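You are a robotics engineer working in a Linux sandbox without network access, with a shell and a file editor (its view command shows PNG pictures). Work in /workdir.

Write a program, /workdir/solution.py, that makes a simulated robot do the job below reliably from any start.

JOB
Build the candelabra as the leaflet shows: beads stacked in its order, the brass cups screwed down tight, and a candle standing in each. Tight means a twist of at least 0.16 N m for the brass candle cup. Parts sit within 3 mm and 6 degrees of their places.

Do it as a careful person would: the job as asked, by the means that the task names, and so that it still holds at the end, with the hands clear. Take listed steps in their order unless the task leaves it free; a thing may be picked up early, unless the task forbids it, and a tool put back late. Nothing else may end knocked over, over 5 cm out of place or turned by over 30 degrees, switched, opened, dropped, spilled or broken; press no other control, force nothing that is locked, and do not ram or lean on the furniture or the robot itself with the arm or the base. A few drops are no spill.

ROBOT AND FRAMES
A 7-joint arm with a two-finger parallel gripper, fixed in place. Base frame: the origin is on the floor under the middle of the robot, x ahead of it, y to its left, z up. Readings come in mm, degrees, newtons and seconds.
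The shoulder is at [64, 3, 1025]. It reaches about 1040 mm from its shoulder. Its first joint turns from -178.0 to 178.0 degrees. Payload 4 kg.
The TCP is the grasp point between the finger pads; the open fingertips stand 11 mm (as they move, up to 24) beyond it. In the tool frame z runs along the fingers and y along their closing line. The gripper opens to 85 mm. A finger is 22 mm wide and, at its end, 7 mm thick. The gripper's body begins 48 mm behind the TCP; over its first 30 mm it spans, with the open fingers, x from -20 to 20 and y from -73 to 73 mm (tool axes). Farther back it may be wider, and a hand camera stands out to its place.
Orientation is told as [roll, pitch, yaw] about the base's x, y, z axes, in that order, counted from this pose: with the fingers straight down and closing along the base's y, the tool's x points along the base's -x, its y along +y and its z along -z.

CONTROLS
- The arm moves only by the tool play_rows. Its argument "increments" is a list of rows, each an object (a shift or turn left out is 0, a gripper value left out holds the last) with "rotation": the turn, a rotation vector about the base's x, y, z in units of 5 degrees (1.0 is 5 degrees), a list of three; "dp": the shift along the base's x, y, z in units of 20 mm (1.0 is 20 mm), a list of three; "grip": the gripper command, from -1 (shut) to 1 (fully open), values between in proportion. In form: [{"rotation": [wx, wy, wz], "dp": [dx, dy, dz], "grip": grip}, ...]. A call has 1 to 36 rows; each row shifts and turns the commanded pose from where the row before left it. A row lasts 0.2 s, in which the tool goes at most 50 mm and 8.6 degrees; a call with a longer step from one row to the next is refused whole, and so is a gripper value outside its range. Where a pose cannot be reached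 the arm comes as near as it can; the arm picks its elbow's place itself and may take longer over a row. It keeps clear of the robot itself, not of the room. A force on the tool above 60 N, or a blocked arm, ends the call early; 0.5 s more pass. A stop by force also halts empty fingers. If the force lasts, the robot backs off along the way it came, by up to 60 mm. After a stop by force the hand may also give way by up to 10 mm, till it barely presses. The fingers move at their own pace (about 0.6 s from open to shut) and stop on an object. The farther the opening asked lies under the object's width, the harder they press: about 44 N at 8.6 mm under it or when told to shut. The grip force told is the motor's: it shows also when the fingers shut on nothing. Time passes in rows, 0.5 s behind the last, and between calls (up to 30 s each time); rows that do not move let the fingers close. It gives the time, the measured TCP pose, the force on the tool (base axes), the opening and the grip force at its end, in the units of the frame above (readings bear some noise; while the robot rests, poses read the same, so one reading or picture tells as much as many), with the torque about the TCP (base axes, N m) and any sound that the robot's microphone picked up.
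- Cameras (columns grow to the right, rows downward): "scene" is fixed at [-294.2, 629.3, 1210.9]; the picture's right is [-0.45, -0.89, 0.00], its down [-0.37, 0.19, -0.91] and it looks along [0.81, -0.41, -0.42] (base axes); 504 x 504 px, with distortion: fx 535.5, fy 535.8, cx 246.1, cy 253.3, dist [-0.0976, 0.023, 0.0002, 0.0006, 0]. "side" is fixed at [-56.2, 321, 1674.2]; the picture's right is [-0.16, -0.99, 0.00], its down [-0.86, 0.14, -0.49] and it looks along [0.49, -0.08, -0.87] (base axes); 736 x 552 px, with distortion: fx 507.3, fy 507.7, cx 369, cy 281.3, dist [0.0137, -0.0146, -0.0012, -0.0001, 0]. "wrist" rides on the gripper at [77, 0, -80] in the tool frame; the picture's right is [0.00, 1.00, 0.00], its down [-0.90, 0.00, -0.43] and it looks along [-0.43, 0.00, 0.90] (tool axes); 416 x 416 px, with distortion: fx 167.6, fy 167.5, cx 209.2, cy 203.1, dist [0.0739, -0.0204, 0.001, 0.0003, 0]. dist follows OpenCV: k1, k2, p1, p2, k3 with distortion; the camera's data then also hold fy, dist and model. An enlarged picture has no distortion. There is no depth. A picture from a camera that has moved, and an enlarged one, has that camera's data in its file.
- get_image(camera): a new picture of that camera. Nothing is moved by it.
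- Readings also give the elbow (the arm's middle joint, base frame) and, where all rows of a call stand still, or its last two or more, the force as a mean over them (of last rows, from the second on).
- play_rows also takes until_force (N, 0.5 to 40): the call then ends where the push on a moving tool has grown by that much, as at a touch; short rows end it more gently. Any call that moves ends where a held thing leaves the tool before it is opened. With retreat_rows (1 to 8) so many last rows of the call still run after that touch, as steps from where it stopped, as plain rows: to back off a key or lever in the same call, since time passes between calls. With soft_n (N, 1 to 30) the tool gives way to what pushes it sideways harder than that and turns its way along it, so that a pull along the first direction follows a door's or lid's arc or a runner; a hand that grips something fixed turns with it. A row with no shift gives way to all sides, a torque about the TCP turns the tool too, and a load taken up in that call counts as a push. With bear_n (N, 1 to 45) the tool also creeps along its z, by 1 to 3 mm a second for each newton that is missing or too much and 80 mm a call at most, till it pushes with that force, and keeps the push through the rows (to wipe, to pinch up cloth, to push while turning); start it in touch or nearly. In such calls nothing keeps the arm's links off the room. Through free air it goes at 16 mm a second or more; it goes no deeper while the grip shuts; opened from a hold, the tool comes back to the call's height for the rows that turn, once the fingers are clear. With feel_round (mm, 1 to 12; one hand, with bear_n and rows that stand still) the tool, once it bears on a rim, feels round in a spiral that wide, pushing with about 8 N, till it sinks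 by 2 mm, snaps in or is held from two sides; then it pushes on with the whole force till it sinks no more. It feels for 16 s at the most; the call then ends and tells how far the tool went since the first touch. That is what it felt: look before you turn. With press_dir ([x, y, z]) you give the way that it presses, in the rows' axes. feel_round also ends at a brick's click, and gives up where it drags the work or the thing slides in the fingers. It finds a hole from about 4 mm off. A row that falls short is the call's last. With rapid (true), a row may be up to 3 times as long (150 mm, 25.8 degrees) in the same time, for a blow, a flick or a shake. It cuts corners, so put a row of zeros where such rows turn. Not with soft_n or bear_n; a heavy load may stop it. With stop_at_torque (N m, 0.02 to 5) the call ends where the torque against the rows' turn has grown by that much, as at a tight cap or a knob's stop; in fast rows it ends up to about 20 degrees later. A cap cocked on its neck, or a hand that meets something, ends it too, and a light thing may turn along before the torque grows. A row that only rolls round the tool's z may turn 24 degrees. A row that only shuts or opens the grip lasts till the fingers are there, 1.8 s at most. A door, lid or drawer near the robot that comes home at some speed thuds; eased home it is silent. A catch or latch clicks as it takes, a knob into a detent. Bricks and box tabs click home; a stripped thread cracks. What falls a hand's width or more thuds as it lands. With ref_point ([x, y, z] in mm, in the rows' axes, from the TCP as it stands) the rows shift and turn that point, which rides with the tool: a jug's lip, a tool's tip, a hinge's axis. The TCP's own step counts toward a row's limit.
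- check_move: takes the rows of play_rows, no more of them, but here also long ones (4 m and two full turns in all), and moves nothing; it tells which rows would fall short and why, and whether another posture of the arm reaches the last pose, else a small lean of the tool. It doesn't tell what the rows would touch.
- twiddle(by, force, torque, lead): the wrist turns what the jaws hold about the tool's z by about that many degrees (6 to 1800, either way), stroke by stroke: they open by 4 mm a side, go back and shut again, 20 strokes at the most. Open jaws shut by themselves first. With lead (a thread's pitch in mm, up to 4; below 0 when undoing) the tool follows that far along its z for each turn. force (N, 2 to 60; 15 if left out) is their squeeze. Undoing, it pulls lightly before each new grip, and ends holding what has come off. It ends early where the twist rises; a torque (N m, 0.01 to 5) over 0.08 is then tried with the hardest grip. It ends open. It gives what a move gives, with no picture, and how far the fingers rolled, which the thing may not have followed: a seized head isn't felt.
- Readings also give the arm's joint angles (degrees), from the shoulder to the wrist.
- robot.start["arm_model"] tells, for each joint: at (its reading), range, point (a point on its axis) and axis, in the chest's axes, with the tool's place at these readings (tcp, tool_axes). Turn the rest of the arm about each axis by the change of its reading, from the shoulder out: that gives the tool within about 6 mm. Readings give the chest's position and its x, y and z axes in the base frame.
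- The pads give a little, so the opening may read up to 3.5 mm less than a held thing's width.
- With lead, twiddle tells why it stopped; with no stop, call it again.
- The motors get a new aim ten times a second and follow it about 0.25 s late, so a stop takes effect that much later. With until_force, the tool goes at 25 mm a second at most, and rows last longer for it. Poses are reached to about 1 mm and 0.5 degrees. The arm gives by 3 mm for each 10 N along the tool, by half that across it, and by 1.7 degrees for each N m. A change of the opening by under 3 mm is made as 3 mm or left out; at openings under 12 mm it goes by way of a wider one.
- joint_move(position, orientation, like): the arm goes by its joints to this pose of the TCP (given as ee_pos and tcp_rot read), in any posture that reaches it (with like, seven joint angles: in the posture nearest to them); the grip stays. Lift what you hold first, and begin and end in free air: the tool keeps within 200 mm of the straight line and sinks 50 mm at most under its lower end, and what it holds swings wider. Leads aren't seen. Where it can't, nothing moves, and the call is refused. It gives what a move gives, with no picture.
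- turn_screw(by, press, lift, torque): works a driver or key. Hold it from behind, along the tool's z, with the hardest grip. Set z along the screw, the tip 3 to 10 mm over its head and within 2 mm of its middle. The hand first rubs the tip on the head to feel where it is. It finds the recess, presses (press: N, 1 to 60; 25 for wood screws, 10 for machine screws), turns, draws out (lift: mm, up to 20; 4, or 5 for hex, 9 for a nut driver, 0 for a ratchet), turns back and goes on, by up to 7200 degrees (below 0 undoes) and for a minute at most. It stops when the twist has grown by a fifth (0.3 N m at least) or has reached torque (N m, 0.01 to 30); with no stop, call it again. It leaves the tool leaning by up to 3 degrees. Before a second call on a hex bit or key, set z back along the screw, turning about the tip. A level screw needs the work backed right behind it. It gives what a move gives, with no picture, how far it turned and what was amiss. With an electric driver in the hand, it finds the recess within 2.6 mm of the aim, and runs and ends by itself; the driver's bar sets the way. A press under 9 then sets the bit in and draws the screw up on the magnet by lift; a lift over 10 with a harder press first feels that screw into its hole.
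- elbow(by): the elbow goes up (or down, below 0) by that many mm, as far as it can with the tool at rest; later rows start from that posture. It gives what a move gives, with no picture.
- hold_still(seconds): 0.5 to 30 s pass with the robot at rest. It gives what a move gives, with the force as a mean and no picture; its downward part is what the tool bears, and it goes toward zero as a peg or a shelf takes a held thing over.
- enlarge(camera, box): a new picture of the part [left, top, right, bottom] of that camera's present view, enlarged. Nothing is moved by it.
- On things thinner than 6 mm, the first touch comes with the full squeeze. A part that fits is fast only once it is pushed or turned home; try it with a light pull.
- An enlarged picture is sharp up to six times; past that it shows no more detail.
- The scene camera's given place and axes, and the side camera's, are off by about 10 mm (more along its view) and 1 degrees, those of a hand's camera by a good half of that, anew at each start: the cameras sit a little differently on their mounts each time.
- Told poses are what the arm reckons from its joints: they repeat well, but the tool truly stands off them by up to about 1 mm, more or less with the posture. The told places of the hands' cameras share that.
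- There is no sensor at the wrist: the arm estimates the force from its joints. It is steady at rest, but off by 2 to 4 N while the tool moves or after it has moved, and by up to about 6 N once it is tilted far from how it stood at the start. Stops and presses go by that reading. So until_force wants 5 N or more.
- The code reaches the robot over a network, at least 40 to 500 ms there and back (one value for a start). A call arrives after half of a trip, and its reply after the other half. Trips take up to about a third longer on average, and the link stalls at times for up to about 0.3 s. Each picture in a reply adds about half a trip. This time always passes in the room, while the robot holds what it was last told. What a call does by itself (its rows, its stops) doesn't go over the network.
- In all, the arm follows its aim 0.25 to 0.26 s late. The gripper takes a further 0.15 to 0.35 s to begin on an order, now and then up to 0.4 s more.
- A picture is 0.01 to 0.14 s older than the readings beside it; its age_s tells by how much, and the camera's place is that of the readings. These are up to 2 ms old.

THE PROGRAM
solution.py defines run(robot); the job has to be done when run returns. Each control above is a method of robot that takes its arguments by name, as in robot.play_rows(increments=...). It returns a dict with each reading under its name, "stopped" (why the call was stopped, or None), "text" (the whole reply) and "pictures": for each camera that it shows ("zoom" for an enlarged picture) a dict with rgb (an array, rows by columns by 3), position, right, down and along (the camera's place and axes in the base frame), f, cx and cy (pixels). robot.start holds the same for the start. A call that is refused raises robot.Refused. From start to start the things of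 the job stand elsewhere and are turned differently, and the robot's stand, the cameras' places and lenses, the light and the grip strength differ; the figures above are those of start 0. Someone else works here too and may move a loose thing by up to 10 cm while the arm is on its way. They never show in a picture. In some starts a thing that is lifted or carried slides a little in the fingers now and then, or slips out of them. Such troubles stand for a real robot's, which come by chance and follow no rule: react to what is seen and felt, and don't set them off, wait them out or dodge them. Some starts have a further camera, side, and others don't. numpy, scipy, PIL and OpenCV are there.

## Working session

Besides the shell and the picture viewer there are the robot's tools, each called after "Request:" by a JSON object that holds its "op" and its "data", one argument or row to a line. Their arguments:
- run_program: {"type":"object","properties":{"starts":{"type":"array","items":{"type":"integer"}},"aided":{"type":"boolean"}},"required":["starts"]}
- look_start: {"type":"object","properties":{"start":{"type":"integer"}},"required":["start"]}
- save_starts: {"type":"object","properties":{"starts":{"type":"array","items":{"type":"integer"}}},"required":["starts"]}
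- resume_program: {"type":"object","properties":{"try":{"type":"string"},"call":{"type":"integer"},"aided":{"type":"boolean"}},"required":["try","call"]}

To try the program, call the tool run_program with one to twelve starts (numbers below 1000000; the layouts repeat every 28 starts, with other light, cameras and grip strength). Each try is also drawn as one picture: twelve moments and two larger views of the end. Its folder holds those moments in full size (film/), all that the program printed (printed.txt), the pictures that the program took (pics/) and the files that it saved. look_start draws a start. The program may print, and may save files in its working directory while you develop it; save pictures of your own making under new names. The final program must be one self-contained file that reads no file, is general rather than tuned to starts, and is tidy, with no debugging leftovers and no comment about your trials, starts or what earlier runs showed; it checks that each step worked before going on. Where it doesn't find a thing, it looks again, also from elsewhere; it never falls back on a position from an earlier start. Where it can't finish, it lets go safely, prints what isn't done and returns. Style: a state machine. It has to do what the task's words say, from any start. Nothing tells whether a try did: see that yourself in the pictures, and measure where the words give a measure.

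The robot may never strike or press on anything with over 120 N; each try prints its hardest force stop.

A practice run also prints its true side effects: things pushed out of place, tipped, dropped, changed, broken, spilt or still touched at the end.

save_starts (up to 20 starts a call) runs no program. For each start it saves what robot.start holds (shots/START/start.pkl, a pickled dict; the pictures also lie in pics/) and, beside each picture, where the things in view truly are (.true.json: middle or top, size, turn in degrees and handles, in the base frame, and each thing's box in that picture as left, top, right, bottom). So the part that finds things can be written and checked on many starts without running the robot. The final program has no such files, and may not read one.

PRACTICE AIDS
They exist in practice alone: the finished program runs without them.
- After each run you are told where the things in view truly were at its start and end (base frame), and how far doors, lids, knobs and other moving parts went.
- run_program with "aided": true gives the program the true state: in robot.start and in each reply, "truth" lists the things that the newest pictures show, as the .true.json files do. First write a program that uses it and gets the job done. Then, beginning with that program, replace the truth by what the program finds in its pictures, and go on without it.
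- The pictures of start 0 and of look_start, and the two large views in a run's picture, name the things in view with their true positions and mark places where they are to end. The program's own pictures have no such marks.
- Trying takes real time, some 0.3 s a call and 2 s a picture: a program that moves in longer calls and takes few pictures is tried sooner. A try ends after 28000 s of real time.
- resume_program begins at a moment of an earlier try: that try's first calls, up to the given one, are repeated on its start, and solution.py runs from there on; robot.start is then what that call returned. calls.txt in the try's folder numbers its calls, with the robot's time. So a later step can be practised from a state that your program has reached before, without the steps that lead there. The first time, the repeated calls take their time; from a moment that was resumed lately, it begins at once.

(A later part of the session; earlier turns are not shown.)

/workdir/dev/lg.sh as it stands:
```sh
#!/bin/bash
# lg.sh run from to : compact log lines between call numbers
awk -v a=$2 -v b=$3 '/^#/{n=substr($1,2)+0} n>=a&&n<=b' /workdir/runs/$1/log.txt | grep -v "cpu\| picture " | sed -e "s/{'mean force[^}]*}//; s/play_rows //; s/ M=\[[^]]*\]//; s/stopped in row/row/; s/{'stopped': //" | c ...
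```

```bash
cd /workdir && ls && wc -l src/*.py && dev/lg.sh 038_start134 0 120 220
```

```text
__pycache__
dev
mk.sh
pics
runs
shots
solution.py
src
start0
tmp
   126 src/a_geometry.py
    93 src/b_kit.py
    83 src/c_camera.py
   156 src/d_fit.py
   242 src/e_arm.py
   124 src/f_charts.py
   111 src/g_world.py
   130 src/h_base.py
   220 src/i_find.py
   301 src/j_plan.py
   623 src/k_job.py
  2209 total
--- survey None (call 0, t 0)
#1 1 t=1.2 p=[-23.8, 376.1, 1090.0] r=[0.2, 0.1, 0.0] F=[0.3, -1.7, -0.2] w=85.1 g=0.0 q=[80, 12, -28, 87, 6, 83, 72]  
#2 joint_move 0 t=5.6 p=[381.6, 382.5, 1214.8] r=[0.1, 25.2, -130.0] F=[-1.1, -0.6, 0.3] w=85.1 g=0.0 q=[51, 8, 2, 72, 0, 75, 0]  {'position': [381.29380484326964, 383.12222155948905, 1214.7], 'orientation': [0.0, 24.999
#4 joint_move 0 t=8.4 p=[558.3, 42.9, 1215.0] r=[-0.3, 25.1, -174.9] F=[-2.0, 0.5, -0.2] w=85.1 g=0.1 q=[6, 8, 2, 72, -1, 75, 1]  {'position': [557.9973490458727, 43.677871373829085, 1214.7], 'orientation': [0.0, 24.9999
#6 joint_move 0 t=11.4 p=[443.1, -321.1, 1214.7] r=[0.0, 25.1, 140.0] F=[-0.1, -0.8, 0.4] w=85.1 g=0.1 q=[-38, 8, 3, 72, -1, 75, 1]  {'position': [442.922221559489, -321.2938048432696, 1214.7], 'orientation': [-1.2722218
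#8 18 t=16.4 p=[552.4, 221.1, 1165.3] r=[-0.1, 49.7, -135.3] F=[-0.4, 0.7, 0.2] w=85.1 g=0.1 q=[-11, 4, -22, 101, -40, 39, 58]  
#10 5 t=18.4 p=[432.1, 340.6, 1166.8] r=[-0.1, 49.8, -135.0] F=[-0.6, 1.1, -0.8] w=85.1 g=0.1 q=[-8, -6, -43, 108, -23, 28, 24]  
#12 elbow 0 t=19.4 p=[432.3, 340.4, 1166.8] r=[-0.1, 49.8, -135.0] F=[-0.5, 1.2, -0.8] w=85.1 g=0.0 q=[-8, -6, -43, 108, -23, 28, 25] {'out of reach, approached as fa': 'row 1'} {'by': 250}
#13 5 t=21.5 p=[310.6, 461.5, 1166.0] r=[0.2, 50.3, -134.9] F=[-1.0, -0.4, -1.4] w=85.1 g=0.1 q=[-30, -14, -87, 103, 0, 28, -17] {'the forearm leant on something': ''} 
#15 elbow 0 t=23.5 p=[312.3, 460.5, 1166.4] r=[0.2, 50.3, -134.9] F=[0.8, -0.8, -1.7] w=85.1 g=0.1 q=[-31, -10, -91, 103, 10, 29, -26] {'out of reach, approached as fa': 'row 1', 'the forearm leant on something': ''} {'b
#16 7 t=28.0 p=[234.4, 519.7, 1113.3] r=[0.1, 38.1, -134.9] F=[0.1, -1.0, -1.3] w=85.1 g=0.1 q=[-88, -12, -166, 93, 25, 45, -47] {'out of reach, approached as fa': "row 4 (row 4: the arm would meet the robot's body; shor
#17 elbow 0 t=28.9 p=[234.8, 519.4, 1113.7] r=[0.0, 38.1, -135.0] F=[0.0, -0.9, -1.3] w=85.1 g=0.2 q=[-88, -12, -166, 93, 25, 45, -46] {'out of reach, approached as fa': 'row 1'} {'by': 250}
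#18 elbow 0 t=29.8 p=[234.8, 519.4, 1113.6] r=[0.0, 38.1, -135.0] F=[0.1, -0.9, -1.4] w=85.1 g=0.0 q=[-88, -12, -166, 93, 25, 45, -46] {'out of reach, approached as fa': 'row 1'} {'by': 250}
#19 4 t=31.3 p=[203.3, 541.8, 1091.3] r=[0.0, 33.2, -135.0] F=[-0.1, -0.3, -0.4] w=85.1 g=0.1 q=[-89, -16, -170, 88, 22, 50, -47] "row 3: the arm was blocked (arm near the robot's body); the", 'out of reach, approached a
!!! row 3: the arm was blocked (arm near the robot's body); the commanded pose is now the measured one
--- recover None (call 19, t 31.3)
--- survey None (call 19, t 31.3)
#20 1 t=32.1 p=[205.1, 541.3, 1092.8] r=[-0.1, 33.4, -135.1] F=[-0.1, 1.2, -0.2] w=85.1 g=0.1 q=[-89, -16, -170, 88, 22, 50, -47]  
#21 joint_move 0 t=40.6 p=[407.0, 360.1, 1214.7] r=[-0.3, 25.1, -134.0] F=[-0.6, 0.3, -0.4] w=85.1 g=0.1 q=[44, 8, -2, 72, 0, 75, 0] {'stops so far': 1} {'position': [407.2291852294986, 359.7699001693256, 1214.7], 'orien
#23 joint_move 0 t=43.5 p=[560.2, 8.9, 1214.3] r=[0.1, 24.9, -179.0] F=[-0.5, -0.9, -1.2] w=85.1 g=0.1 q=[2, 8, 2, 72, 0, 75, 0] {'stops so far': 1} {'position': [559.8238475781957, 8.826203218641755, 1214.7], 'orientati
#25 joint_move 0 t=46.5 p=[419.1, -347.9, 1214.5] r=[-0.2, 25.0, 135.9] F=[-0.9, 0.6, -1.5] w=85.1 g=0.0 q=[-42, 8, 3, 72, -1, 75, 1] {'stops so far': 1} {'position': [419.5699001693256, -347.2291852294986, 1214.7], 'ori
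#27 19 t=51.5 p=[552.0, 221.2, 1166.6] r=[0.3, 49.9, -134.8] F=[-0.8, -0.9, -0.7] w=85.1 g=0.0 q=[-12, 4, -23, 101, -40, 39, 59] {'stops so far': 1} 
#29 5 t=53.2 p=[432.7, 340.1, 1167.4] r=[0.3, 50.1, -135.0] F=[0.1, -0.8, -0.2] w=85.1 g=0.0 q=[-9, -6, -44, 108, -23, 28, 24] {'stops so far': 1} 
#31 elbow 0 t=54.3 p=[432.4, 341.0, 1167.6] r=[0.1, 50.1, -135.0] F=[-0.2, -1.5, -0.1] w=85.1 g=0.0 q=[-9, -6, -44, 108, -23, 28, 24] {'out of reach, approached as fa': 'row 1', 'stops so far': 1} {'by': 250}
#32 5 t=56.3 p=[312.8, 460.3, 1166.7] r=[0.3, 50.1, -135.1] F=[-1.5, 0.0, -2.1] w=85.1 g=0.0 q=[-31, -13, -88, 103, 1, 29, -18] {'stops so far': 1} 
#34 elbow 0 t=58.2 p=[312.4, 460.5, 1166.6] r=[0.1, 50.0, -135.0] F=[-1.4, 0.3, -1.0] w=85.1 g=0.0 q=[-31, -10, -91, 103, 9, 29, -26] {'out of reach, approached as fa': 'row 1', 'stops so far': 1} {'by': 250}
#35 7 t=63.3 p=[163.7, 572.5, 1062.9] r=[0.0, 26.7, -135.2] F=[0.6, -2.1, -1.1] w=85.1 g=0.1 q=[-91, -24, -176, 80, 18, 58, -48] {'out of reach, approached as fa': "row 6 (row 6: the arm would meet the robot's body; shor
#36 elbow 0 t=64.2 p=[163.5, 572.0, 1063.4] r=[-0.1, 26.7, -135.2] F=[0.3, -2.1, -0.8] w=85.1 g=0.0 q=[-91, -23, -176, 80, 18, 58, -48] {'out of reach, approached as fa': 'row 1', 'stops so far': 1} {'by': 250}
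#37 elbow 0 t=65.0 p=[163.5, 572.0, 1063.4] r=[-0.1, 26.7, -135.2] F=[0.3, -1.9, -0.9] w=85.1 g=0.0 q=[-91, -23, -176, 80, 18, 58, -48] {'out of reach, approached as fa': 'row 1', 'stops so far': 1} {'by': 250}
#38 1 t=65.8 p=[163.5, 572.0, 1063.4] r=[-0.1, 26.7, -135.2] F=[0.2, -2.0, -0.9] w=85.1 g=0.1 q=[-91, -23, -176, 80, 18, 58, -48] {'out of reach, approached as fa': "row 1 (row 1: the arm would meet the robot's body; sho
#39 elbow 0 t=66.7 p=[163.5, 572.0, 1063.4] r=[-0.1, 26.7, -135.2] F=[0.3, -2.0, -0.8] w=85.1 g=0.0 q=[-91, -23, -176, 80, 18, 58, -48] {'out of reach, approached as fa': 'row 1', 'stops so far': 1} {'by': 250}
#40 elbow 0 t=67.6 p=[163.5, 572.0, 1063.4] r=[-0.1, 26.7, -135.2] F=[0.2, -2.0, -0.8] w=85.1 g=0.0 q=[-91, -23, -176, 80, 18, 58, -48] {'out of reach, approached as fa': 'row 1', 'stops so far': 1} {'by': 250}
#41 1 t=68.3 p=[163.5, 572.0, 1063.4] r=[-0.1, 26.7, -135.2] F=[0.2, -2.0, -0.8] w=85.1 g=0.1 q=[-91, -23, -176, 80, 18, 58, -48] {'out of reach, approached as fa': "row 1 (row 1: the arm would meet the robot's body; sho
#42 elbow 0 t=69.2 p=[163.6, 572.0, 1063.4] r=[-0.1, 26.7, -135.2] F=[0.3, -1.9, -0.9] w=85.1 g=0.1 q=[-91, -23, -176, 80, 18, 58, -48] {'out of reach, approached as fa': 'row 1', 'stops so far': 1} {'by': 250}
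!!! the move fell short
--- recover None (call 42, t 69.2)
--- survey None (call 42, t 69.2)
#43 2 t=70.2 p=[163.9, 571.8, 1090.3] r=[-0.1, 26.7, -135.2] F=[0.6, -0.3, -2.2] w=85.1 g=0.1 q=[-90, -23, -175, 76, 17, 62, -46] {'stops so far': 1} 
#44 joint_move 0 t=82.0 p=[325.3, 424.3, 1214.5] r=[0.0, 24.9, -122.1] F=[-1.1, 0.4, -0.1] w=85.1 g=0.0 q=[54, 8, -5, 72, 1, 75, -1] {'stops so far': 1} {'position': [324.8596321166024, 424.124048078213, 1214.7], 'orient
#46 joint_move 0 t=84.9 p=[547.1, 112.5, 1215.0] r=[-0.1, 25.3, -167.0] F=[-1.5, 0.7, -1.4] w=85.1 g=0.1 q=[14, 8, 1, 72, 0, 74, 1] {'stops so far': 1} {'position': [547.0850323926177, 112.57552717193249, 1214.7], 'orien
#48 joint_move 0 t=87.8 p=[483.7, -265.3, 1214.5] r=[-0.1, 25.0, 148.1] F=[-1.8, -0.7, 1.0] w=85.1 g=0.1 q=[-31, 8, 2, 72, -1, 75, 1] {'stops so far': 1} {'position': [483.92404807821293, -264.8596321166024, 1214.7], 'or
#50 16 t=92.5 p=[553.1, 220.4, 1166.8] r=[0.4, 50.0, -135.0] F=[-0.8, 0.7, -0.7] w=85.1 g=0.1 q=[-10, 4, -21, 101, -41, 39, 59] {'stops so far': 1} 
#52 5 t=94.2 p=[432.1, 339.8, 1167.4] r=[0.2, 50.1, -135.0] F=[-1.8, 0.4, -2.7] w=85.1 g=0.0 q=[-1, -5, -37, 109, -20, 27, 22] {'stops so far': 1} 
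#54 5 t=95.9 p=[311.9, 460.6, 1167.3] r=[0.2, 50.0, -135.1] F=[-0.6, 0.1, -0.4] w=85.1 g=0.2 q=[-31, -13, -88, 103, 2, 29, -19] {'stops so far': 1} 
#56 elbow 0 t=98.0 p=[311.8, 460.5, 1167.3] r=[0.0, 50.0, -135.1] F=[-0.6, 0.5, 0.0] w=85.1 g=0.0 q=[-31, -10, -92, 103, 11, 29, -27] {'out of reach, approached as fa': 'row 1', 'stops so far': 1} {'by': 250}
#57 7 t=102.7 p=[235.5, 517.9, 1113.5] r=[0.0, 38.0, -135.1] F=[0.0, -1.0, -0.9] w=85.1 g=0.1 q=[-88, -12, -165, 93, 24, 45, -46] {'out of reach, approached as fa': "row 4 (row 4: the arm would meet the robot's body; sho
#58 elbow 0 t=103.5 p=[235.5, 517.9, 1113.5] r=[-0.1, 38.0, -135.2] F=[0.0, -0.8, -0.9] w=85.1 g=0.0 q=[-88, -12, -165, 93, 24, 45, -46] {'out of reach, approached as fa': 'row 1', 'stops so far': 1} {'by': 250}
#59 elbow 0 t=104.4 p=[235.5, 517.9, 1113.5] r=[-0.1, 38.0, -135.2] F=[-0.1, -0.9, -0.8] w=85.1 g=0.0 q=[-88, -12, -165, 93, 24, 45, -46] {'out of reach, approached as fa': 'row 1', 'stops so far': 1} {'by': 250}
#60 4 t=106.0 p=[163.2, 573.6, 1063.6] r=[0.2, 26.6, -134.9] F=[-0.4, -0.3, -1.2] w=85.1 g=0.0 q=[-90, -24, -175, 79, 18, 58, -47] {'out of reach, approached as fa': "row 3 (row 3: the arm would meet the robot's body; sh
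#61 elbow 0 t=106.9 p=[163.3, 573.3, 1063.6] r=[0.1, 26.6, -134.8] F=[-0.4, -0.4, -1.0] w=85.1 g=0.0 q=[-90, -24, -175, 79, 18, 58, -47] {'out of reach, approached as fa': 'row 1', 'stops so far': 1} {'by': 250}
#62 elbow 0 t=107.8 p=[163.3, 573.3, 1063.6] r=[0.1, 26.6, -134.8] F=[-0.5, -0.5, -1.0] w=85.1 g=0.1 q=[-90, -24, -175, 79, 18, 58, -47] {'out of reach, approached as fa': 'row 1', 'stops so far': 1} {'by': 250}
#63 1 t=108.5 p=[162.2, 573.6, 1062.3] r=[0.1, 26.6, -134.8] F=[0.1, -0.7, -1.2] w=85.1 g=0.1 q=[-90, -24, -175, 79, 18, 58, -47] {'out of reach, approached as fa': "row 1 (row 1: the arm would meet the robot's body; sho
#64 elbow 0 t=109.4 p=[162.3, 573.6, 1062.5] r=[0.1, 26.6, -134.9] F=[0.0, -0.7, -1.0] w=85.1 g=0.0 q=[-90, -24, -175, 79, 18, 58, -47] {'out of reach, approached as fa': 'row 1', 'stops so far': 1} {'by': 250}
!!! the move fell short
--- recover None (call 64, t 109.4)
--- survey None (call 64, t 109.4)
#65 2 t=110.4 p=[164.8, 573.0, 1074.6] r=[-0.2, 26.9, -135.1] F=[-1.1, -0.9, -0.7] w=85.1 g=0.2 q=[-90, -23, -174, 78, 17, 59, -46] "row 2: the arm was blocked (arm near the robot's body); the", 'the forearm leant on som
!!! row 2: the arm was blocked (arm near the robot's body); the commanded pose is now the measured one
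--- recover None (call 65, t 110.4)
--- survey None (call 65, t 110.4)
#66 1 t=111.1 p=[167.1, 572.6, 1075.1] r=[-0.2, 27.0, -135.3] F=[-0.3, -1.7, -0.7] w=85.1 g=0.0 q=[-90, -23, -174, 78, 17, 59, -46] "row 1: the arm was blocked (forearm on the robot's body); t", 'the forearm leant on som
!!! row 1: the arm was blocked (forearm on the robot's body); the commanded pose is now the measured one
--- recover None (call 66, t 111.1)
--- survey None (call 66, t 111.1)
#67 1 t=111.9 p=[169.2, 572.1, 1076.2] r=[-0.3, 27.0, -135.4] F=[-1.1, -0.6, -0.2] w=85.1 g=0.0 q=[-90, -23, -173, 78, 17, 59, -46] "row 1: the arm was blocked (forearm on the robot's body); t", 'the forearm leant on som
!!! row 1: the arm was blocked (forearm on the robot's body); the commanded pose is now the measured one
--- recover None (call 67, t 111.9)
--- survey None (call 67, t 111.9)
#68 1 t=112.6 p=[170.5, 571.7, 1076.7] r=[-0.3, 27.0, -135.6] F=[-1.6, -0.4, -0.3] w=85.1 g=0.1 q=[-90, -23, -173, 78, 16, 59, -46] "row 1: the arm was blocked (forearm on the robot's body); t", 'the forearm leant on som
!!! row 1: the arm was blocked (forearm on the robot's body); the commanded pose is now the measured one
--- recover None (call 68, t 112.6)
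--- survey None (call 68, t 112.6)
#69 1 t=113.3 p=[170.8, 571.7, 1077.0] r=[-0.3, 27.0, -135.5] F=[-1.4, -0.4, -0.4] w=85.1 g=0.0 q=[-90, -23, -173, 78, 16, 59, -46] "row 1: the arm was blocked (forearm on the robot's body); t", 'the forearm leant on som
!!! row 1: the arm was blocked (forearm on the robot's body); the commanded pose is now the measured one
--- recover None (call 69, t 113.3)
--- survey None (call 69, t 113.3)
#70 1 t=114.0 p=[170.8, 571.7, 1077.1] r=[-0.3, 27.0, -135.4] F=[-1.5, -0.2, -0.4] w=85.1 g=0.0 q=[-90, -23, -173, 78, 16, 59, -46] "row 1: the arm was blocked (forearm on the robot's body); t", 'the forearm leant on som
!!! row 1: the arm was blocked (forearm on the robot's body); the commanded pose is now the measured one
--- recover None (call 70, t 114.0)
--- survey None (call 70, t 114.0)
#71 1 t=114.8 p=[172.6, 571.5, 1078.0] r=[-0.4, 27.1, -135.6] F=[-0.7, 0.1, 1.4] w=85.1 g=0.0 q=[-90, -23, -173, 78, 16, 59, -45] "row 1: the arm was blocked (forearm on the robot's body); t", 'the forearm leant on somet
!!! row 1: the arm was blocked (forearm on the robot's body); the commanded pose is now the measured one
--- recover None (call 71, t 114.8)
--- survey None (call 71, t 114.8)
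#72 1 t=115.6 p=[174.7, 571.1, 1079.2] r=[-0.5, 27.1, -135.9] F=[-0.9, -0.7, 0.7] w=85.1 g=0.1 q=[-90, -23, -172, 78, 16, 59, -45] "row 1: the arm was blocked (forearm on the robot's body); t", 'the forearm leant on some
!!! row 1: the arm was blocked (forearm on the robot's body); the commanded pose is now the measured one
--- recover None (call 72, t 115.6)
--- survey None (call 72, t 115.6)
#73 1 t=116.3 p=[176.1, 571.1, 1079.6] r=[-0.6, 27.2, -136.1] F=[0.0, -0.4, 0.3] w=85.1 g=0.1 q=[-90, -23, -172, 78, 16, 59, -45] "row 1: the arm was blocked (forearm on the robot's body); t", 'the forearm leant on somet
!!! row 1: the arm was blocked (forearm on the robot's body); the commanded pose is now the measured one
--- recover None (call 73, t 116.3)
--- survey None (call 73, t 116.3)
#74 1 t=117.0 p=[176.4, 571.2, 1080.1] r=[-0.5, 27.2, -136.0] F=[-0.6, -0.3, 0.1] w=85.1 g=0.1 q=[-90, -23, -172, 78, 16, 59, -45] "row 1: the arm was blocked (forearm on the robot's body); t", 'the forearm leant on some
!!! row 1: the arm was blocked (forearm on the robot's body); the commanded pose is now the measured one
--- recover None (call 74, t 117.0)
--- survey None (call 74, t 117.0)
#75 1 t=117.7 p=[176.5, 571.4, 1080.6] r=[-0.5, 27.2, -135.9] F=[0.0, -0.7, -0.2] w=85.1 g=0.0 q=[-90, -23, -172, 78, 16, 59, -45] "row 1: the arm was blocked (forearm on the robot's body); t", 'the forearm leant on some
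!!! row 1: the arm was blocked (forearm on the robot's body); the commanded pose is now the measured one
--- recover None (call 75, t 117.7)
--- survey None (call 75, t 117.7)
#76 1 t=118.5 p=[177.5, 571.1, 1081.8] r=[-0.6, 27.2, -136.1] F=[-0.2, 0.7, -1.2] w=85.1 g=0.1 q=[-90, -23, -172, 78, 16, 59, -45] "row 1: the arm was blocked (forearm on the robot's body); t", 'the forearm leant on some
!!! row 1: the arm was blocked (forearm on the robot's body); the commanded pose is now the measured one
--- recover None (call 76, t 118.5)
--- survey None (call 76, t 118.5)
#77 1 t=119.3 p=[178.9, 570.9, 1082.9] r=[-0.6, 27.2, -136.0] F=[-1.1, 0.2, -1.4] w=85.1 g=0.1 q=[-90, -23, -172, 78, 15, 59, -44] "row 1: the arm was blocked (forearm on the robot's body); t", 'the forearm leant on some
!!! row 1: the arm was blocked (forearm on the robot's body); the commanded pose is now the measured one
--- recover None (call 77, t 119.3)
--- survey None (call 77, t 119.3)
#78 1 t=120.0 p=[179.1, 570.9, 1083.4] r=[-0.5, 27.2, -136.0] F=[-1.2, 0.5, -1.4] w=85.1 g=0.1 q=[-90, -23, -172, 77, 15, 59, -44] "row 1: the arm was blocked (forearm on the robot's body); t", 'the forearm leant on some
!!! row 1: the arm was blocked (forearm on the robot's body); the commanded pose is now the measured one
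--- recover None (call 78, t 120.0)
--- survey None (call 78, t 120.0)
#79 1 t=120.7 p=[179.1, 570.9, 1083.4] r=[-0.5, 27.1, -135.9] F=[-1.2, 0.5, -1.3] w=85.1 g=0.0 q=[-90, -23, -172, 77, 15, 59, -44] "row 1: the arm was blocked (forearm on the robot's body); t", 'the forearm leant on some
!!! row 1: the arm was blocked (forearm on the robot's body); the commanded pose is now the measured one
--- recover None (call 79, t 120.7)
--- survey None (call 79, t 120.7)
#80 1 t=121.5 p=[179.8, 570.4, 1088.0] r=[-0.4, 27.0, -136.0] F=[-1.8, 1.8, -1.8] w=85.1 g=0.1 q=[-90, -23, -171, 76, 15, 60, -44] {'the forearm leant on something': '', 'hardest press of base, trunk o': '36 N', 'stops s
#81 joint_move 0 t=130.8 p=[380.9, 383.4, 1215.2] r=[-0.3, 25.2, -130.2] F=[-0.9, -0.1, 0.4] w=85.1 g=0.1 q=[46, 8, -5, 72, 1, 75, -1] {'the forearm leant on something': '', 'hardest press of base, trunk o': '36 N', 'sto
#83 joint_move 0 t=133.7 p=[558.0, 43.3, 1214.5] r=[-0.1, 25.0, -175.0] F=[-0.8, 0.3, 0.6] w=85.1 g=0.2 q=[6, 8, 1, 72, 0, 75, 0] {'hardest press of base, trunk o': '36 N', 'stops so far': 16} {'position': [557.997349045
#85 joint_move 0 t=136.5 p=[442.6, -321.4, 1214.7] r=[-0.1, 25.0, 139.9] F=[0.0, 0.7, 0.7] w=85.1 g=0.1 q=[-36, 8, 5, 72, -1, 75, 1] {'hardest press of base, trunk o': '36 N', 'stops so far': 16} {'position': [442.922221
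#87 18 t=141.6 p=[552.6, 220.8, 1165.7] r=[0.5, 49.9, -134.7] F=[0.3, -1.0, -1.3] w=85.1 g=0.1 q=[-10, 4, -20, 101, -41, 39, 59] {'hardest press of base, trunk o': '36 N', 'stops so far': 16} 
#89 5 t=143.3 p=[432.0, 340.3, 1166.0] r=[0.5, 50.0, -134.8] F=[1.2, -0.4, -1.6] w=85.1 g=0.0 q=[-8, -6, -43, 108, -22, 27, 24] {'hardest press of base, trunk o': '36 N', 'stops so far': 16} 
#91 elbow 0 t=144.3 p=[432.4, 340.6, 1166.0] r=[0.2, 50.0, -134.8] F=[1.0, 0.1, -1.5] w=85.1 g=0.1 q=[-8, -6, -42, 108, -23, 28, 24] {'out of reach, approached as fa': 'row 1', 'hardest press of base, trunk o': '36 N', '
#92 5 t=146.3 p=[311.4, 460.0, 1166.9] r=[0.4, 50.0, -134.9] F=[-1.5, 0.0, -0.3] w=85.1 g=0.0 q=[-31, -14, -87, 103, 0, 29, -17] {'the forearm leant on something': '', 'hardest press of base, trunk o': '36 N', 'stops so 
#94 elbow 0 t=148.3 p=[311.3, 460.0, 1166.9] r=[0.2, 50.0, -134.8] F=[-1.4, 1.1, -0.1] w=85.1 g=0.1 q=[-31, -10, -91, 103, 11, 29, -27] {'out of reach, approached as fa': 'row 1', 'hardest press of base, trunk o': '36 N'
#95 7 t=153.2 p=[163.2, 572.4, 1063.2] r=[-0.1, 26.6, -135.4] F=[0.6, 0.8, -0.4] w=85.1 g=0.1 q=[-90, -24, -175, 79, 18, 58, -48] {'out of reach, approached as fa': "row 6 (row 6: the arm would meet the robot's body; sho
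#96 elbow 0 t=154.1 p=[163.3, 572.4, 1063.2] r=[-0.2, 26.6, -135.4] F=[0.1, 0.9, -0.1] w=85.1 g=0.1 q=[-91, -24, -175, 80, 18, 58, -48] {'out of reach, approached as fa': 'row 1', 'hardest press of base, trunk o': '36 N'
#97 elbow 0 t=154.9 p=[163.3, 572.3, 1063.3] r=[-0.2, 26.7, -135.4] F=[0.2, 0.9, -0.2] w=85.1 g=0.0 q=[-91, -24, -175, 80, 18, 58, -48] {'out of reach, approached as fa': 'row 1', 'hardest press of base, trunk o': '36 N'
#98 1 t=155.7 p=[163.3, 572.3, 1063.2] r=[-0.2, 26.6, -135.4] F=[0.2, 0.9, -0.2] w=85.1 g=0.0 q=[-91, -24, -175, 80, 18, 58, -48] {'out of reach, approached as fa': "row 1 (row 1: the arm would meet the robot's body; sho
#99 elbow 0 t=156.6 p=[163.3, 572.3, 1063.2] r=[-0.2, 26.6, -135.4] F=[0.3, 0.9, -0.1] w=85.1 g=0.0 q=[-91, -24, -175, 80, 18, 58, -48] {'out of reach, approached as fa': 'row 1', 'hardest press of base, trunk o': '36 N'
#100 elbow 0 t=157.5 p=[163.3, 572.3, 1063.2] r=[-0.2, 26.6, -135.4] F=[0.2, 0.9, -0.2] w=85.1 g=0.1 q=[-91, -24, -175, 80, 18, 58, -48] {'out of reach, approached as fa': 'row 1', 'hardest press of base, trunk o': '36 N
#101 1 t=158.2 p=[163.3, 572.3, 1063.2] r=[-0.2, 26.6, -135.4] F=[0.2, 1.0, -0.1] w=85.1 g=0.1 q=[-91, -24, -175, 80, 18, 58, -48] {'out of reach, approached as fa': "row 1 (row 1: the arm would meet the robot's body; sh
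#102 elbow 0 t=159.1 p=[163.3, 572.3, 1063.2] r=[-0.2, 26.6, -135.4] F=[0.2, 0.9, -0.1] w=85.1 g=0.0 q=[-91, -24, -175, 80, 18, 58, -48] {'out of reach, approached as fa': 'row 1', 'hardest press of base, trunk o': '36 N
!!! the move fell short
--- recover None (call 102, t 159.1)
--- survey None (call 102, t 159.1)
#103 2 t=160.1 p=[163.4, 572.7, 1090.0] r=[-0.2, 26.6, -135.4] F=[0.3, 0.1, -2.1] w=85.1 g=0.1 q=[-90, -23, -175, 76, 17, 62, -46] {'hardest press of base, trunk o': '36 N', 'stops so far': 16} 
#104 joint_move 0 t=168.5 p=[407.7, 359.7, 1214.3] r=[0.0, 25.0, -133.9] F=[-1.5, 0.2, 0.8] w=85.1 g=0.1 q=[44, 8, -2, 72, 0, 75, 0] {'hardest press of base, trunk o': '36 N', 'stops so far': 16} {'position': [407.229185
#106 joint_move 0 t=171.4 p=[560.0, 8.5, 1214.5] r=[0.0, 24.8, -179.0] F=[-0.9, 1.4, 0.1] w=85.1 g=0.1 q=[1, 8, 0, 72, 0, 75, 0] {'hardest press of base, trunk o': '36 N', 'stops so far': 16} {'position': [559.8238475781
#108 joint_move 0 t=174.2 p=[419.2, -347.7, 1214.5] r=[0.0, 25.1, 135.7] F=[-1.4, -1.4, 0.7] w=85.1 g=0.1 q=[-42, 8, 3, 72, -1, 75, 0] {'hardest press of base, trunk o': '36 N', 'stops so far': 16} {'position': [419.5699
#110 19 t=179.4 p=[552.3, 220.9, 1166.7] r=[-0.1, 49.7, -134.9] F=[-0.6, -0.2, -0.6] w=85.1 g=0.1 q=[-12, 4, -23, 100, -40, 39, 58] {'hardest press of base, trunk o': '36 N', 'stops so far': 16} 
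#112 5 t=181.1 p=[432.3, 340.5, 1167.0] r=[0.5, 50.0, -134.5] F=[-0.6, 0.4, -0.8] w=85.1 g=0.1 q=[-9, -6, -44, 108, -23, 28, 25] {'hardest press of base, trunk o': '36 N', 'stops so far': 16} 
#114 elbow 0 t=182.1 p=[432.1, 340.9, 1167.2] r=[0.3, 50.0, -134.5] F=[-0.9, 0.2, -1.1] w=85.1 g=0.1 q=[-9, -6, -43, 108, -24, 28, 26] {'out of reach, approached as fa': 'row 1', 'hardest press of base, trunk o': '36 N',
#115 5 t=184.1 p=[311.5, 460.7, 1167.1] r=[0.2, 50.0, -135.1] F=[0.0, -0.8, -1.1] w=85.1 g=0.0 q=[-31, -13, -88, 103, 2, 29, -19] {'hardest press of base, trunk o': '36 N', 'stops so far': 16} 
#117 elbow 0 t=186.0 p=[311.5, 460.2, 1166.7] r=[0.0, 50.0, -134.9] F=[-0.6, 0.9, -0.5] w=85.1 g=0.0 q=[-31, -9, -92, 103, 12, 29, -28] {'out of reach, approached as fa': 'row 1', 'hardest press of base, trunk o': '36 N'
#118 7 t=190.8 p=[212.7, 535.5, 1096.2] r=[0.1, 34.4, -135.3] F=[0.0, 0.8, 1.0] w=85.1 g=0.1 q=[-89, -15, -169, 89, 22, 49, -47] "row 6: the arm was blocked (arm near the robot's body); the", 'out of reach, approached as
!!! row 6: the arm was blocked (arm near the robot's body); the commanded pose is now the measured one
--- recover None (call 118, t 190.8)
--- leave None (call 118, t 190.8)
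#119 elbow 0 t=191.7 p=[213.9, 535.0, 1098.3] r=[-0.1, 34.5, -135.4] F=[0.1, -0.3, -0.2] w=85.1 g=0.1 q=[-89, -15, -169, 89, 22, 49, -47] {'out of reach, approached as fa': 'row 1', 'hardest press of base, trunk o': '36 
#120 1 t=192.4 p=[212.7, 535.2, 1097.0] r=[-0.1, 34.5, -135.4] F=[0.2, 0.6, -0.1] w=85.1 g=0.1 q=[-89, -15, -169, 90, 22, 49, -47] {'hardest press of base, trunk o': '36 N', 'stops so far': 17} 
```

```bash
cd /workdir && cat src/e_arm.py
```

```text
# ----------------------------------------------------------------------------- the arm and its hand

TOOL_DOWN = np.diag([-1.0, 1.0, -1.0])
CAMERA_LEAN = 25.48 * DEG
CAMERA = Pose([76.95, 0, -79.6], np.array([[0, 1, 0], [-np.cos(CAMERA_LEAN), 0, -np.sin(CAMERA_LEAN)],
                                           [-np.sin(CAMERA_LEAN), 0, np.cos(CAMERA_LEAN)]]).T)
FULL_OPENING = 85.0
BODY_REACH = 280.0      # how near the wrist may come to the middle of the robot
FELL_SHORT = "the move fell short"


def fingertip(opening):
    """How far the fingertips stand beyond the TCP."""
    return np.sqrt(57.5 ** 2 - (opening / 2 - 5.5) ** 2) - 33


@functools.lru_cache(256)
def hand_boxes(opening):
    """The low and the high corners of the hand's boxes in the tool frame.

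    The first eight are the fingers, and the last three lie behind the camera.
    """
    inner, tip = opening / 2, fingertip(opening)
    finger = [((-11, inner, tip - 38), (11, inner + 7.5, tip)),
              ((-8, inner + 7, tip - 38), (8, inner + 14, tip - 6)),
              ((-14, inner - 1, tip - 55), (14, inner + 32, tip - 38)),
              ((-20, min(inner, 10), -102), (20, max(inner + 32, 56 + 0.2 * opening), tip - 55 - 0.12 * opening))]
    mirrored = [((a[0], -b[1], a[2]), (b[0], -a[1], b[2])) for a, b in finger]
    body = [((-20, -40, -102), (20, 40, -48)),
            ((-55, -19, -126), (-28, 19, -79)),
            ((-42, -42, -320), (42, 42, -100)),
            ((62, -15, -120), (100, 15, -78)),
            ((30, -46, -170), (80, 46, -108))]
    return np.array(finger + mirrored + body, float).transpose(1, 0, 2)


def box_corners(low, high):
    return np.where(BOX_CORNERS[:, None], high, low).reshape(-1, 3)


def box_distance(points, low, high):
    """How near the points come to the boxes."""
    return norm(np.maximum(np.maximum(low - points[:, None], points[:, None] - high), 0)).min(initial=np.inf)


def tool_rotation(camera_side, lean=0.0):
    """The tool pointing down with its camera toward camera_side, then leaned so that the camera rises."""
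    return turn(UP * (camera_side - np.pi)) @ TOOL_DOWN @ turn(Y_AXIS * lean)


def aimed(R, point, distance):
    """The tool pose with this rotation from which the camera sees point at that distance, clear of the fingers."""
    camera = Pose(R=R) @ CAMERA
    return Pose(point - distance * camera.R @ unit([0, -0.12, 1]) - camera.p, R)


class Trouble(Exception):
    """A step did not go as planned."""


class Arm:
    """Moves and readings, and a model of what the arm can reach with its elbow up."""

    def __init__(self, robot):
        self.robot = robot
        start, model = robot.start, robot.start["arm_model"]
        points = np.array(model["point"])
        self.shoulder = np.array(start["chest position"]) + [points[0, 0], points[0, 1], points[1, 2]]
        self.upper, self.lower = norm(points[3] - points[1]), norm(points[5] - points[3])
        self.hand = norm(model["tcp"] - points[5])
        self.lens = start["pictures"]["wrist"]
        self.camera, self.camera_offsets = CAMERA, []     # the camera in the tool frame, as it is told
        self.mount, self.balance = Pose(), np.ones(3)
        self.read(start)

    def read(self, reply):
        """Take over a reply's readings; aim is the commanded pose, tool the measured one."""
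        turned = Rotation.from_euler("xyz", reply["tcp_rot"], degrees=True).as_matrix()
        self.aim = self.tool = Pose(reply["ee_pos"], turned @ TOOL_DOWN)
        self.joints = np.array(reply["joint angles"]) * DEG
        self.opening, self.squeeze = reply["grip_width"], reply["gripper_force"]
        self.moment = np.array(reply["moment"])
        return reply

    def posture(self, tool):
        """The joint angles for this pose, or None where the wrist is out of reach."""
        wrist = tool.p - self.hand * tool.axis - self.shoulder
        span = norm(wrist)
        if not 270 < span < self.upper + self.lower - 8 or norm((wrist + self.shoulder)[:2]) < BODY_REACH:
            return None
        elbow = np.arccos((span ** 2 - self.upper ** 2 - self.lower ** 2) / (2 * self.upper * self.lower))
        lift = np.arctan2(norm(wrist[:2]), wrist[2]) - np.arctan2(
            self.lower * np.sin(elbow), self.upper + self.lower * np.cos(elbow))
        M = (turn(UP * azimuth(wrist)) @ turn(Y_AXIS * (lift + elbow))).T @ tool.R
        return np.array([azimuth(wrist), lift, 0, elbow, -np.arctan2(M[1, 2], M[0, 2]),
                         np.arccos(np.clip(M[2, 2], -1, 1)), -np.arctan2(-M[2, 1], M[2, 0])])

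    def reaches(self, tool, roll=142 * DEG):
        q = self.posture(tool)
        return (q is not None and q[1] > -12 * DEG and abs(q[4]) < 90 * DEG
                and 15 * DEG < q[5] < 110 * DEG and abs(q[6]) < roll)

    def within_reach(self, tool):
        """This pose, leaned toward or away from the robot as little as it takes; None if that is no help."""
        hinge = np.cross(unit((tool.p - self.shoulder) * [1, 1, 0]), UP)
        for degrees in sorted(range(-40, 41), key=abs):
            leaned = Pose(tool.p, turn(hinge * degrees * DEG) @ tool.R)
            if self.reaches(leaned, np.pi):
                return leaned
        return None

    def coordinates(self, tool, roll=0.0):
        """Position, lean (two values) and a spin that doesn't wrap within the last joint's range."""
        lean = swing(-UP, tool.axis)
        facing = azimuth(tool.p - self.shoulder - self.hand * tool.axis) + roll
        return np.r_[tool.p, turn_vector(lean)[:2], facing + wrap(azimuth(lean.T @ tool.R[:, 0]) - facing)]

    def leg(self, a, b):
        """The poses from coordinates a to b, or None where one is out of reach."""
        count = int(max(norm(b[:3] - a[:3]) / 42, (norm(b[3:5] - a[3:5]) + abs(b[5] - a[5])) / (8 * DEG))) + 1
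        poses = [self.within_reach(Pose(c[:3], turn([c[3], c[4], 0]) @ tool_rotation(c[5])))
                 for c in np.linspace(a, b, count + 1)[1:]]
        return poses if all(poses) else None

    def route(self, goal, room):
        """The lowest way to goal (up, across, down) on which room(pose), the clearance, is enough."""
        a, b = self.coordinates(self.aim, self.joints[6]), self.coordinates(goal)
        tight = min(room(self.aim), room(goal), 4.0) - 1.5
        wanted = 22.0 if norm(b[:3] - a[:3]) > 40 or norm(b[3:] - a[3:]) > 20 * DEG else tight
        best, best_room = None, tight
        for height in min(a[2], b[2]) + np.arange(0, 400, 25):
            over_a, over_b = (np.r_[c[:2], max(c[2], height), c[3:]] for c in (a, b))
            rise = self.leg(a, over_a) if height > a[2] else []
            sink = self.leg(over_b, b) if height > b[2] else []
            across = self.leg(over_a, over_b)
            if None in (rise, across, sink):
                continue
            least = min(map(room, (rise or [self.aim])[-1:] + across))
            if least > best_room and all(room(pose) > tight for pose in rise + sink):
                best, best_room = rise + rise[-1:] + across + across[-1:] * bool(sink) + sink, least
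                if least >= wanted:
                    break
        if best is None:
            raise Trouble("no free way")
        return best

    def play(self, poses, opening=None, step=45.0, **options):
        """Go through these poses, and set the jaws half way; returns why a stop ended the move early, or None."""
        path = [self.aim]
        for pose in poses:
            offset, start = pose.offset_from(path[-1]), path[-1]
            count = int(max(norm(offset[:3]) / step, norm(offset[3:]) / (8.3 * DEG))) + 1
            path += [start.nudged(offset * (k + 1) / count) for k in range(count)]
        for first in range(1, len(path), 36):
            chunk = [self.aim] + path[first:first + 36]
            offsets = [b.offset_from(a) for a, b in zip(chunk, chunk[1:])]
            rows = [{"dp": (o[:3] / 20).tolist(), "rotation": (o[3:] / (5 * DEG)).tolist()} for o in offsets]
            if opening is not None:
                rows[len(rows) // 2]["grip"] = float(np.clip(2 * opening / FULL_OPENING - 1, -1, 1))
            reply = self.read(self.robot.play_rows(increments=rows, **options))
            if reply["stopped"]:
                return reply["stopped"]
            if any(key.startswith("out of reach") for key in reply):
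                return FELL_SHORT
            miss = self.tool.offset_from(chunk[-1])
            self.aim = chunk[-1].nudged(0.25 * miss) if norm(miss[:3]) < 2.5 else chunk[-1]
        return None

    def follow(self, poses, opening=None, step=25.0):
        """A move through these poses that has to run to its end."""
        stop = self.play(poses, opening, step)
        if stop:
            raise Trouble(stop)

    def move(self, pose, opening=None, step=25.0):
        self.follow([pose], opening, step)

    def settle(self, pose):
        """Move to pose, then make up for what the arm missed it by."""
        self.move(pose, step=12.0)
        miss = pose.offset_from(self.tool)
        if 0.3 < norm(miss[:3]) < 3:
            self.move(self.aim.nudged(miss))

    def touch(self, pose, force, step=4.0):
        """A straight move that ends at a touch; tells whether it did."""
        stop = self.play([pose], step=step, until_force=force)
        if stop and "force" not in stop:
            raise Trouble(stop)
        return stop is not None

    def travel(self, goal, room, opening=None):
        for _ in range(3):
            self.raise_elbow(35 * DEG)
            stop = self.play(self.route(goal, room), opening)
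            if stop is None:
                return
            if stop != FELL_SHORT:
                break
            self.raise_elbow(0.0)
        raise Trouble(stop)

    def raise_elbow(self, slack):
        """Bring the elbow back on top once it has drifted aside by more than slack."""
        if abs(self.joints[2] * np.sin(self.joints[3])) > slack:
            self.read(self.robot.elbow(by=250))

    def jump(self, goal):
        """Go to goal by the joints, in the usual posture; tells whether that was possible."""
        angles = Rotation.from_matrix(goal.R @ TOOL_DOWN).as_euler("xyz", degrees=True)
        try:
            self.read(self.robot.joint_move(position=goal.p.tolist(), orientation=angles.tolist(),
                                            like=(self.posture(goal) / DEG).tolist()))
        except self.robot.Refused:
            return False
        return norm(self.tool.p - goal.p) < 10

    def jaws(self, opening):
        self.play([self.aim], opening)

    def picture(self, point, radius=None):
        """A wrist picture, taken at rest, of what is at point; enlarged to the radius round it if one is given."""
        if radius is None:
            picture = self.robot.get_image(camera="wrist")["pictures"]["wrist"]
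        else:
            lens, side = self.lens, self.lens["rgb"].shape[0]
            local = (self.tool @ self.camera @ self.mount).local(point)
            flat = local[:2] / local[2]
            k1, k2 = lens["dist"][:2]
            middle = [lens["cx"], lens["cy"]] + lens["f"] * flat * (1 + k1 * flat @ flat + k2 * (flat @ flat) ** 2)
            half = np.clip(lens["f"] * radius / local[2] * (1 + 0.5 * flat @ flat), side / 12, side / 2)
            middle = np.clip(middle, half, side - half)
            box = np.round(np.r_[middle - half, middle + half]).astype(int).tolist()
            picture = self.robot.enlarge(camera="wrist", box=box)["pictures"]["zoom"]
        view = View(picture, self.mount, self.balance)
        self.camera_offsets.append((self.tool.inverse() @ view.told).offset_from(CAMERA))
        self.camera = CAMERA.nudged(np.median(self.camera_offsets, 0))
        view.tool, view.opening, view.subject = view.told @ self.camera.inverse(), self.opening, point
        at_rest, self.tool = norm(view.tool.p - self.tool.p) < 1.5, view.tool
        return view if at_rest else self.picture(point, radius)
```

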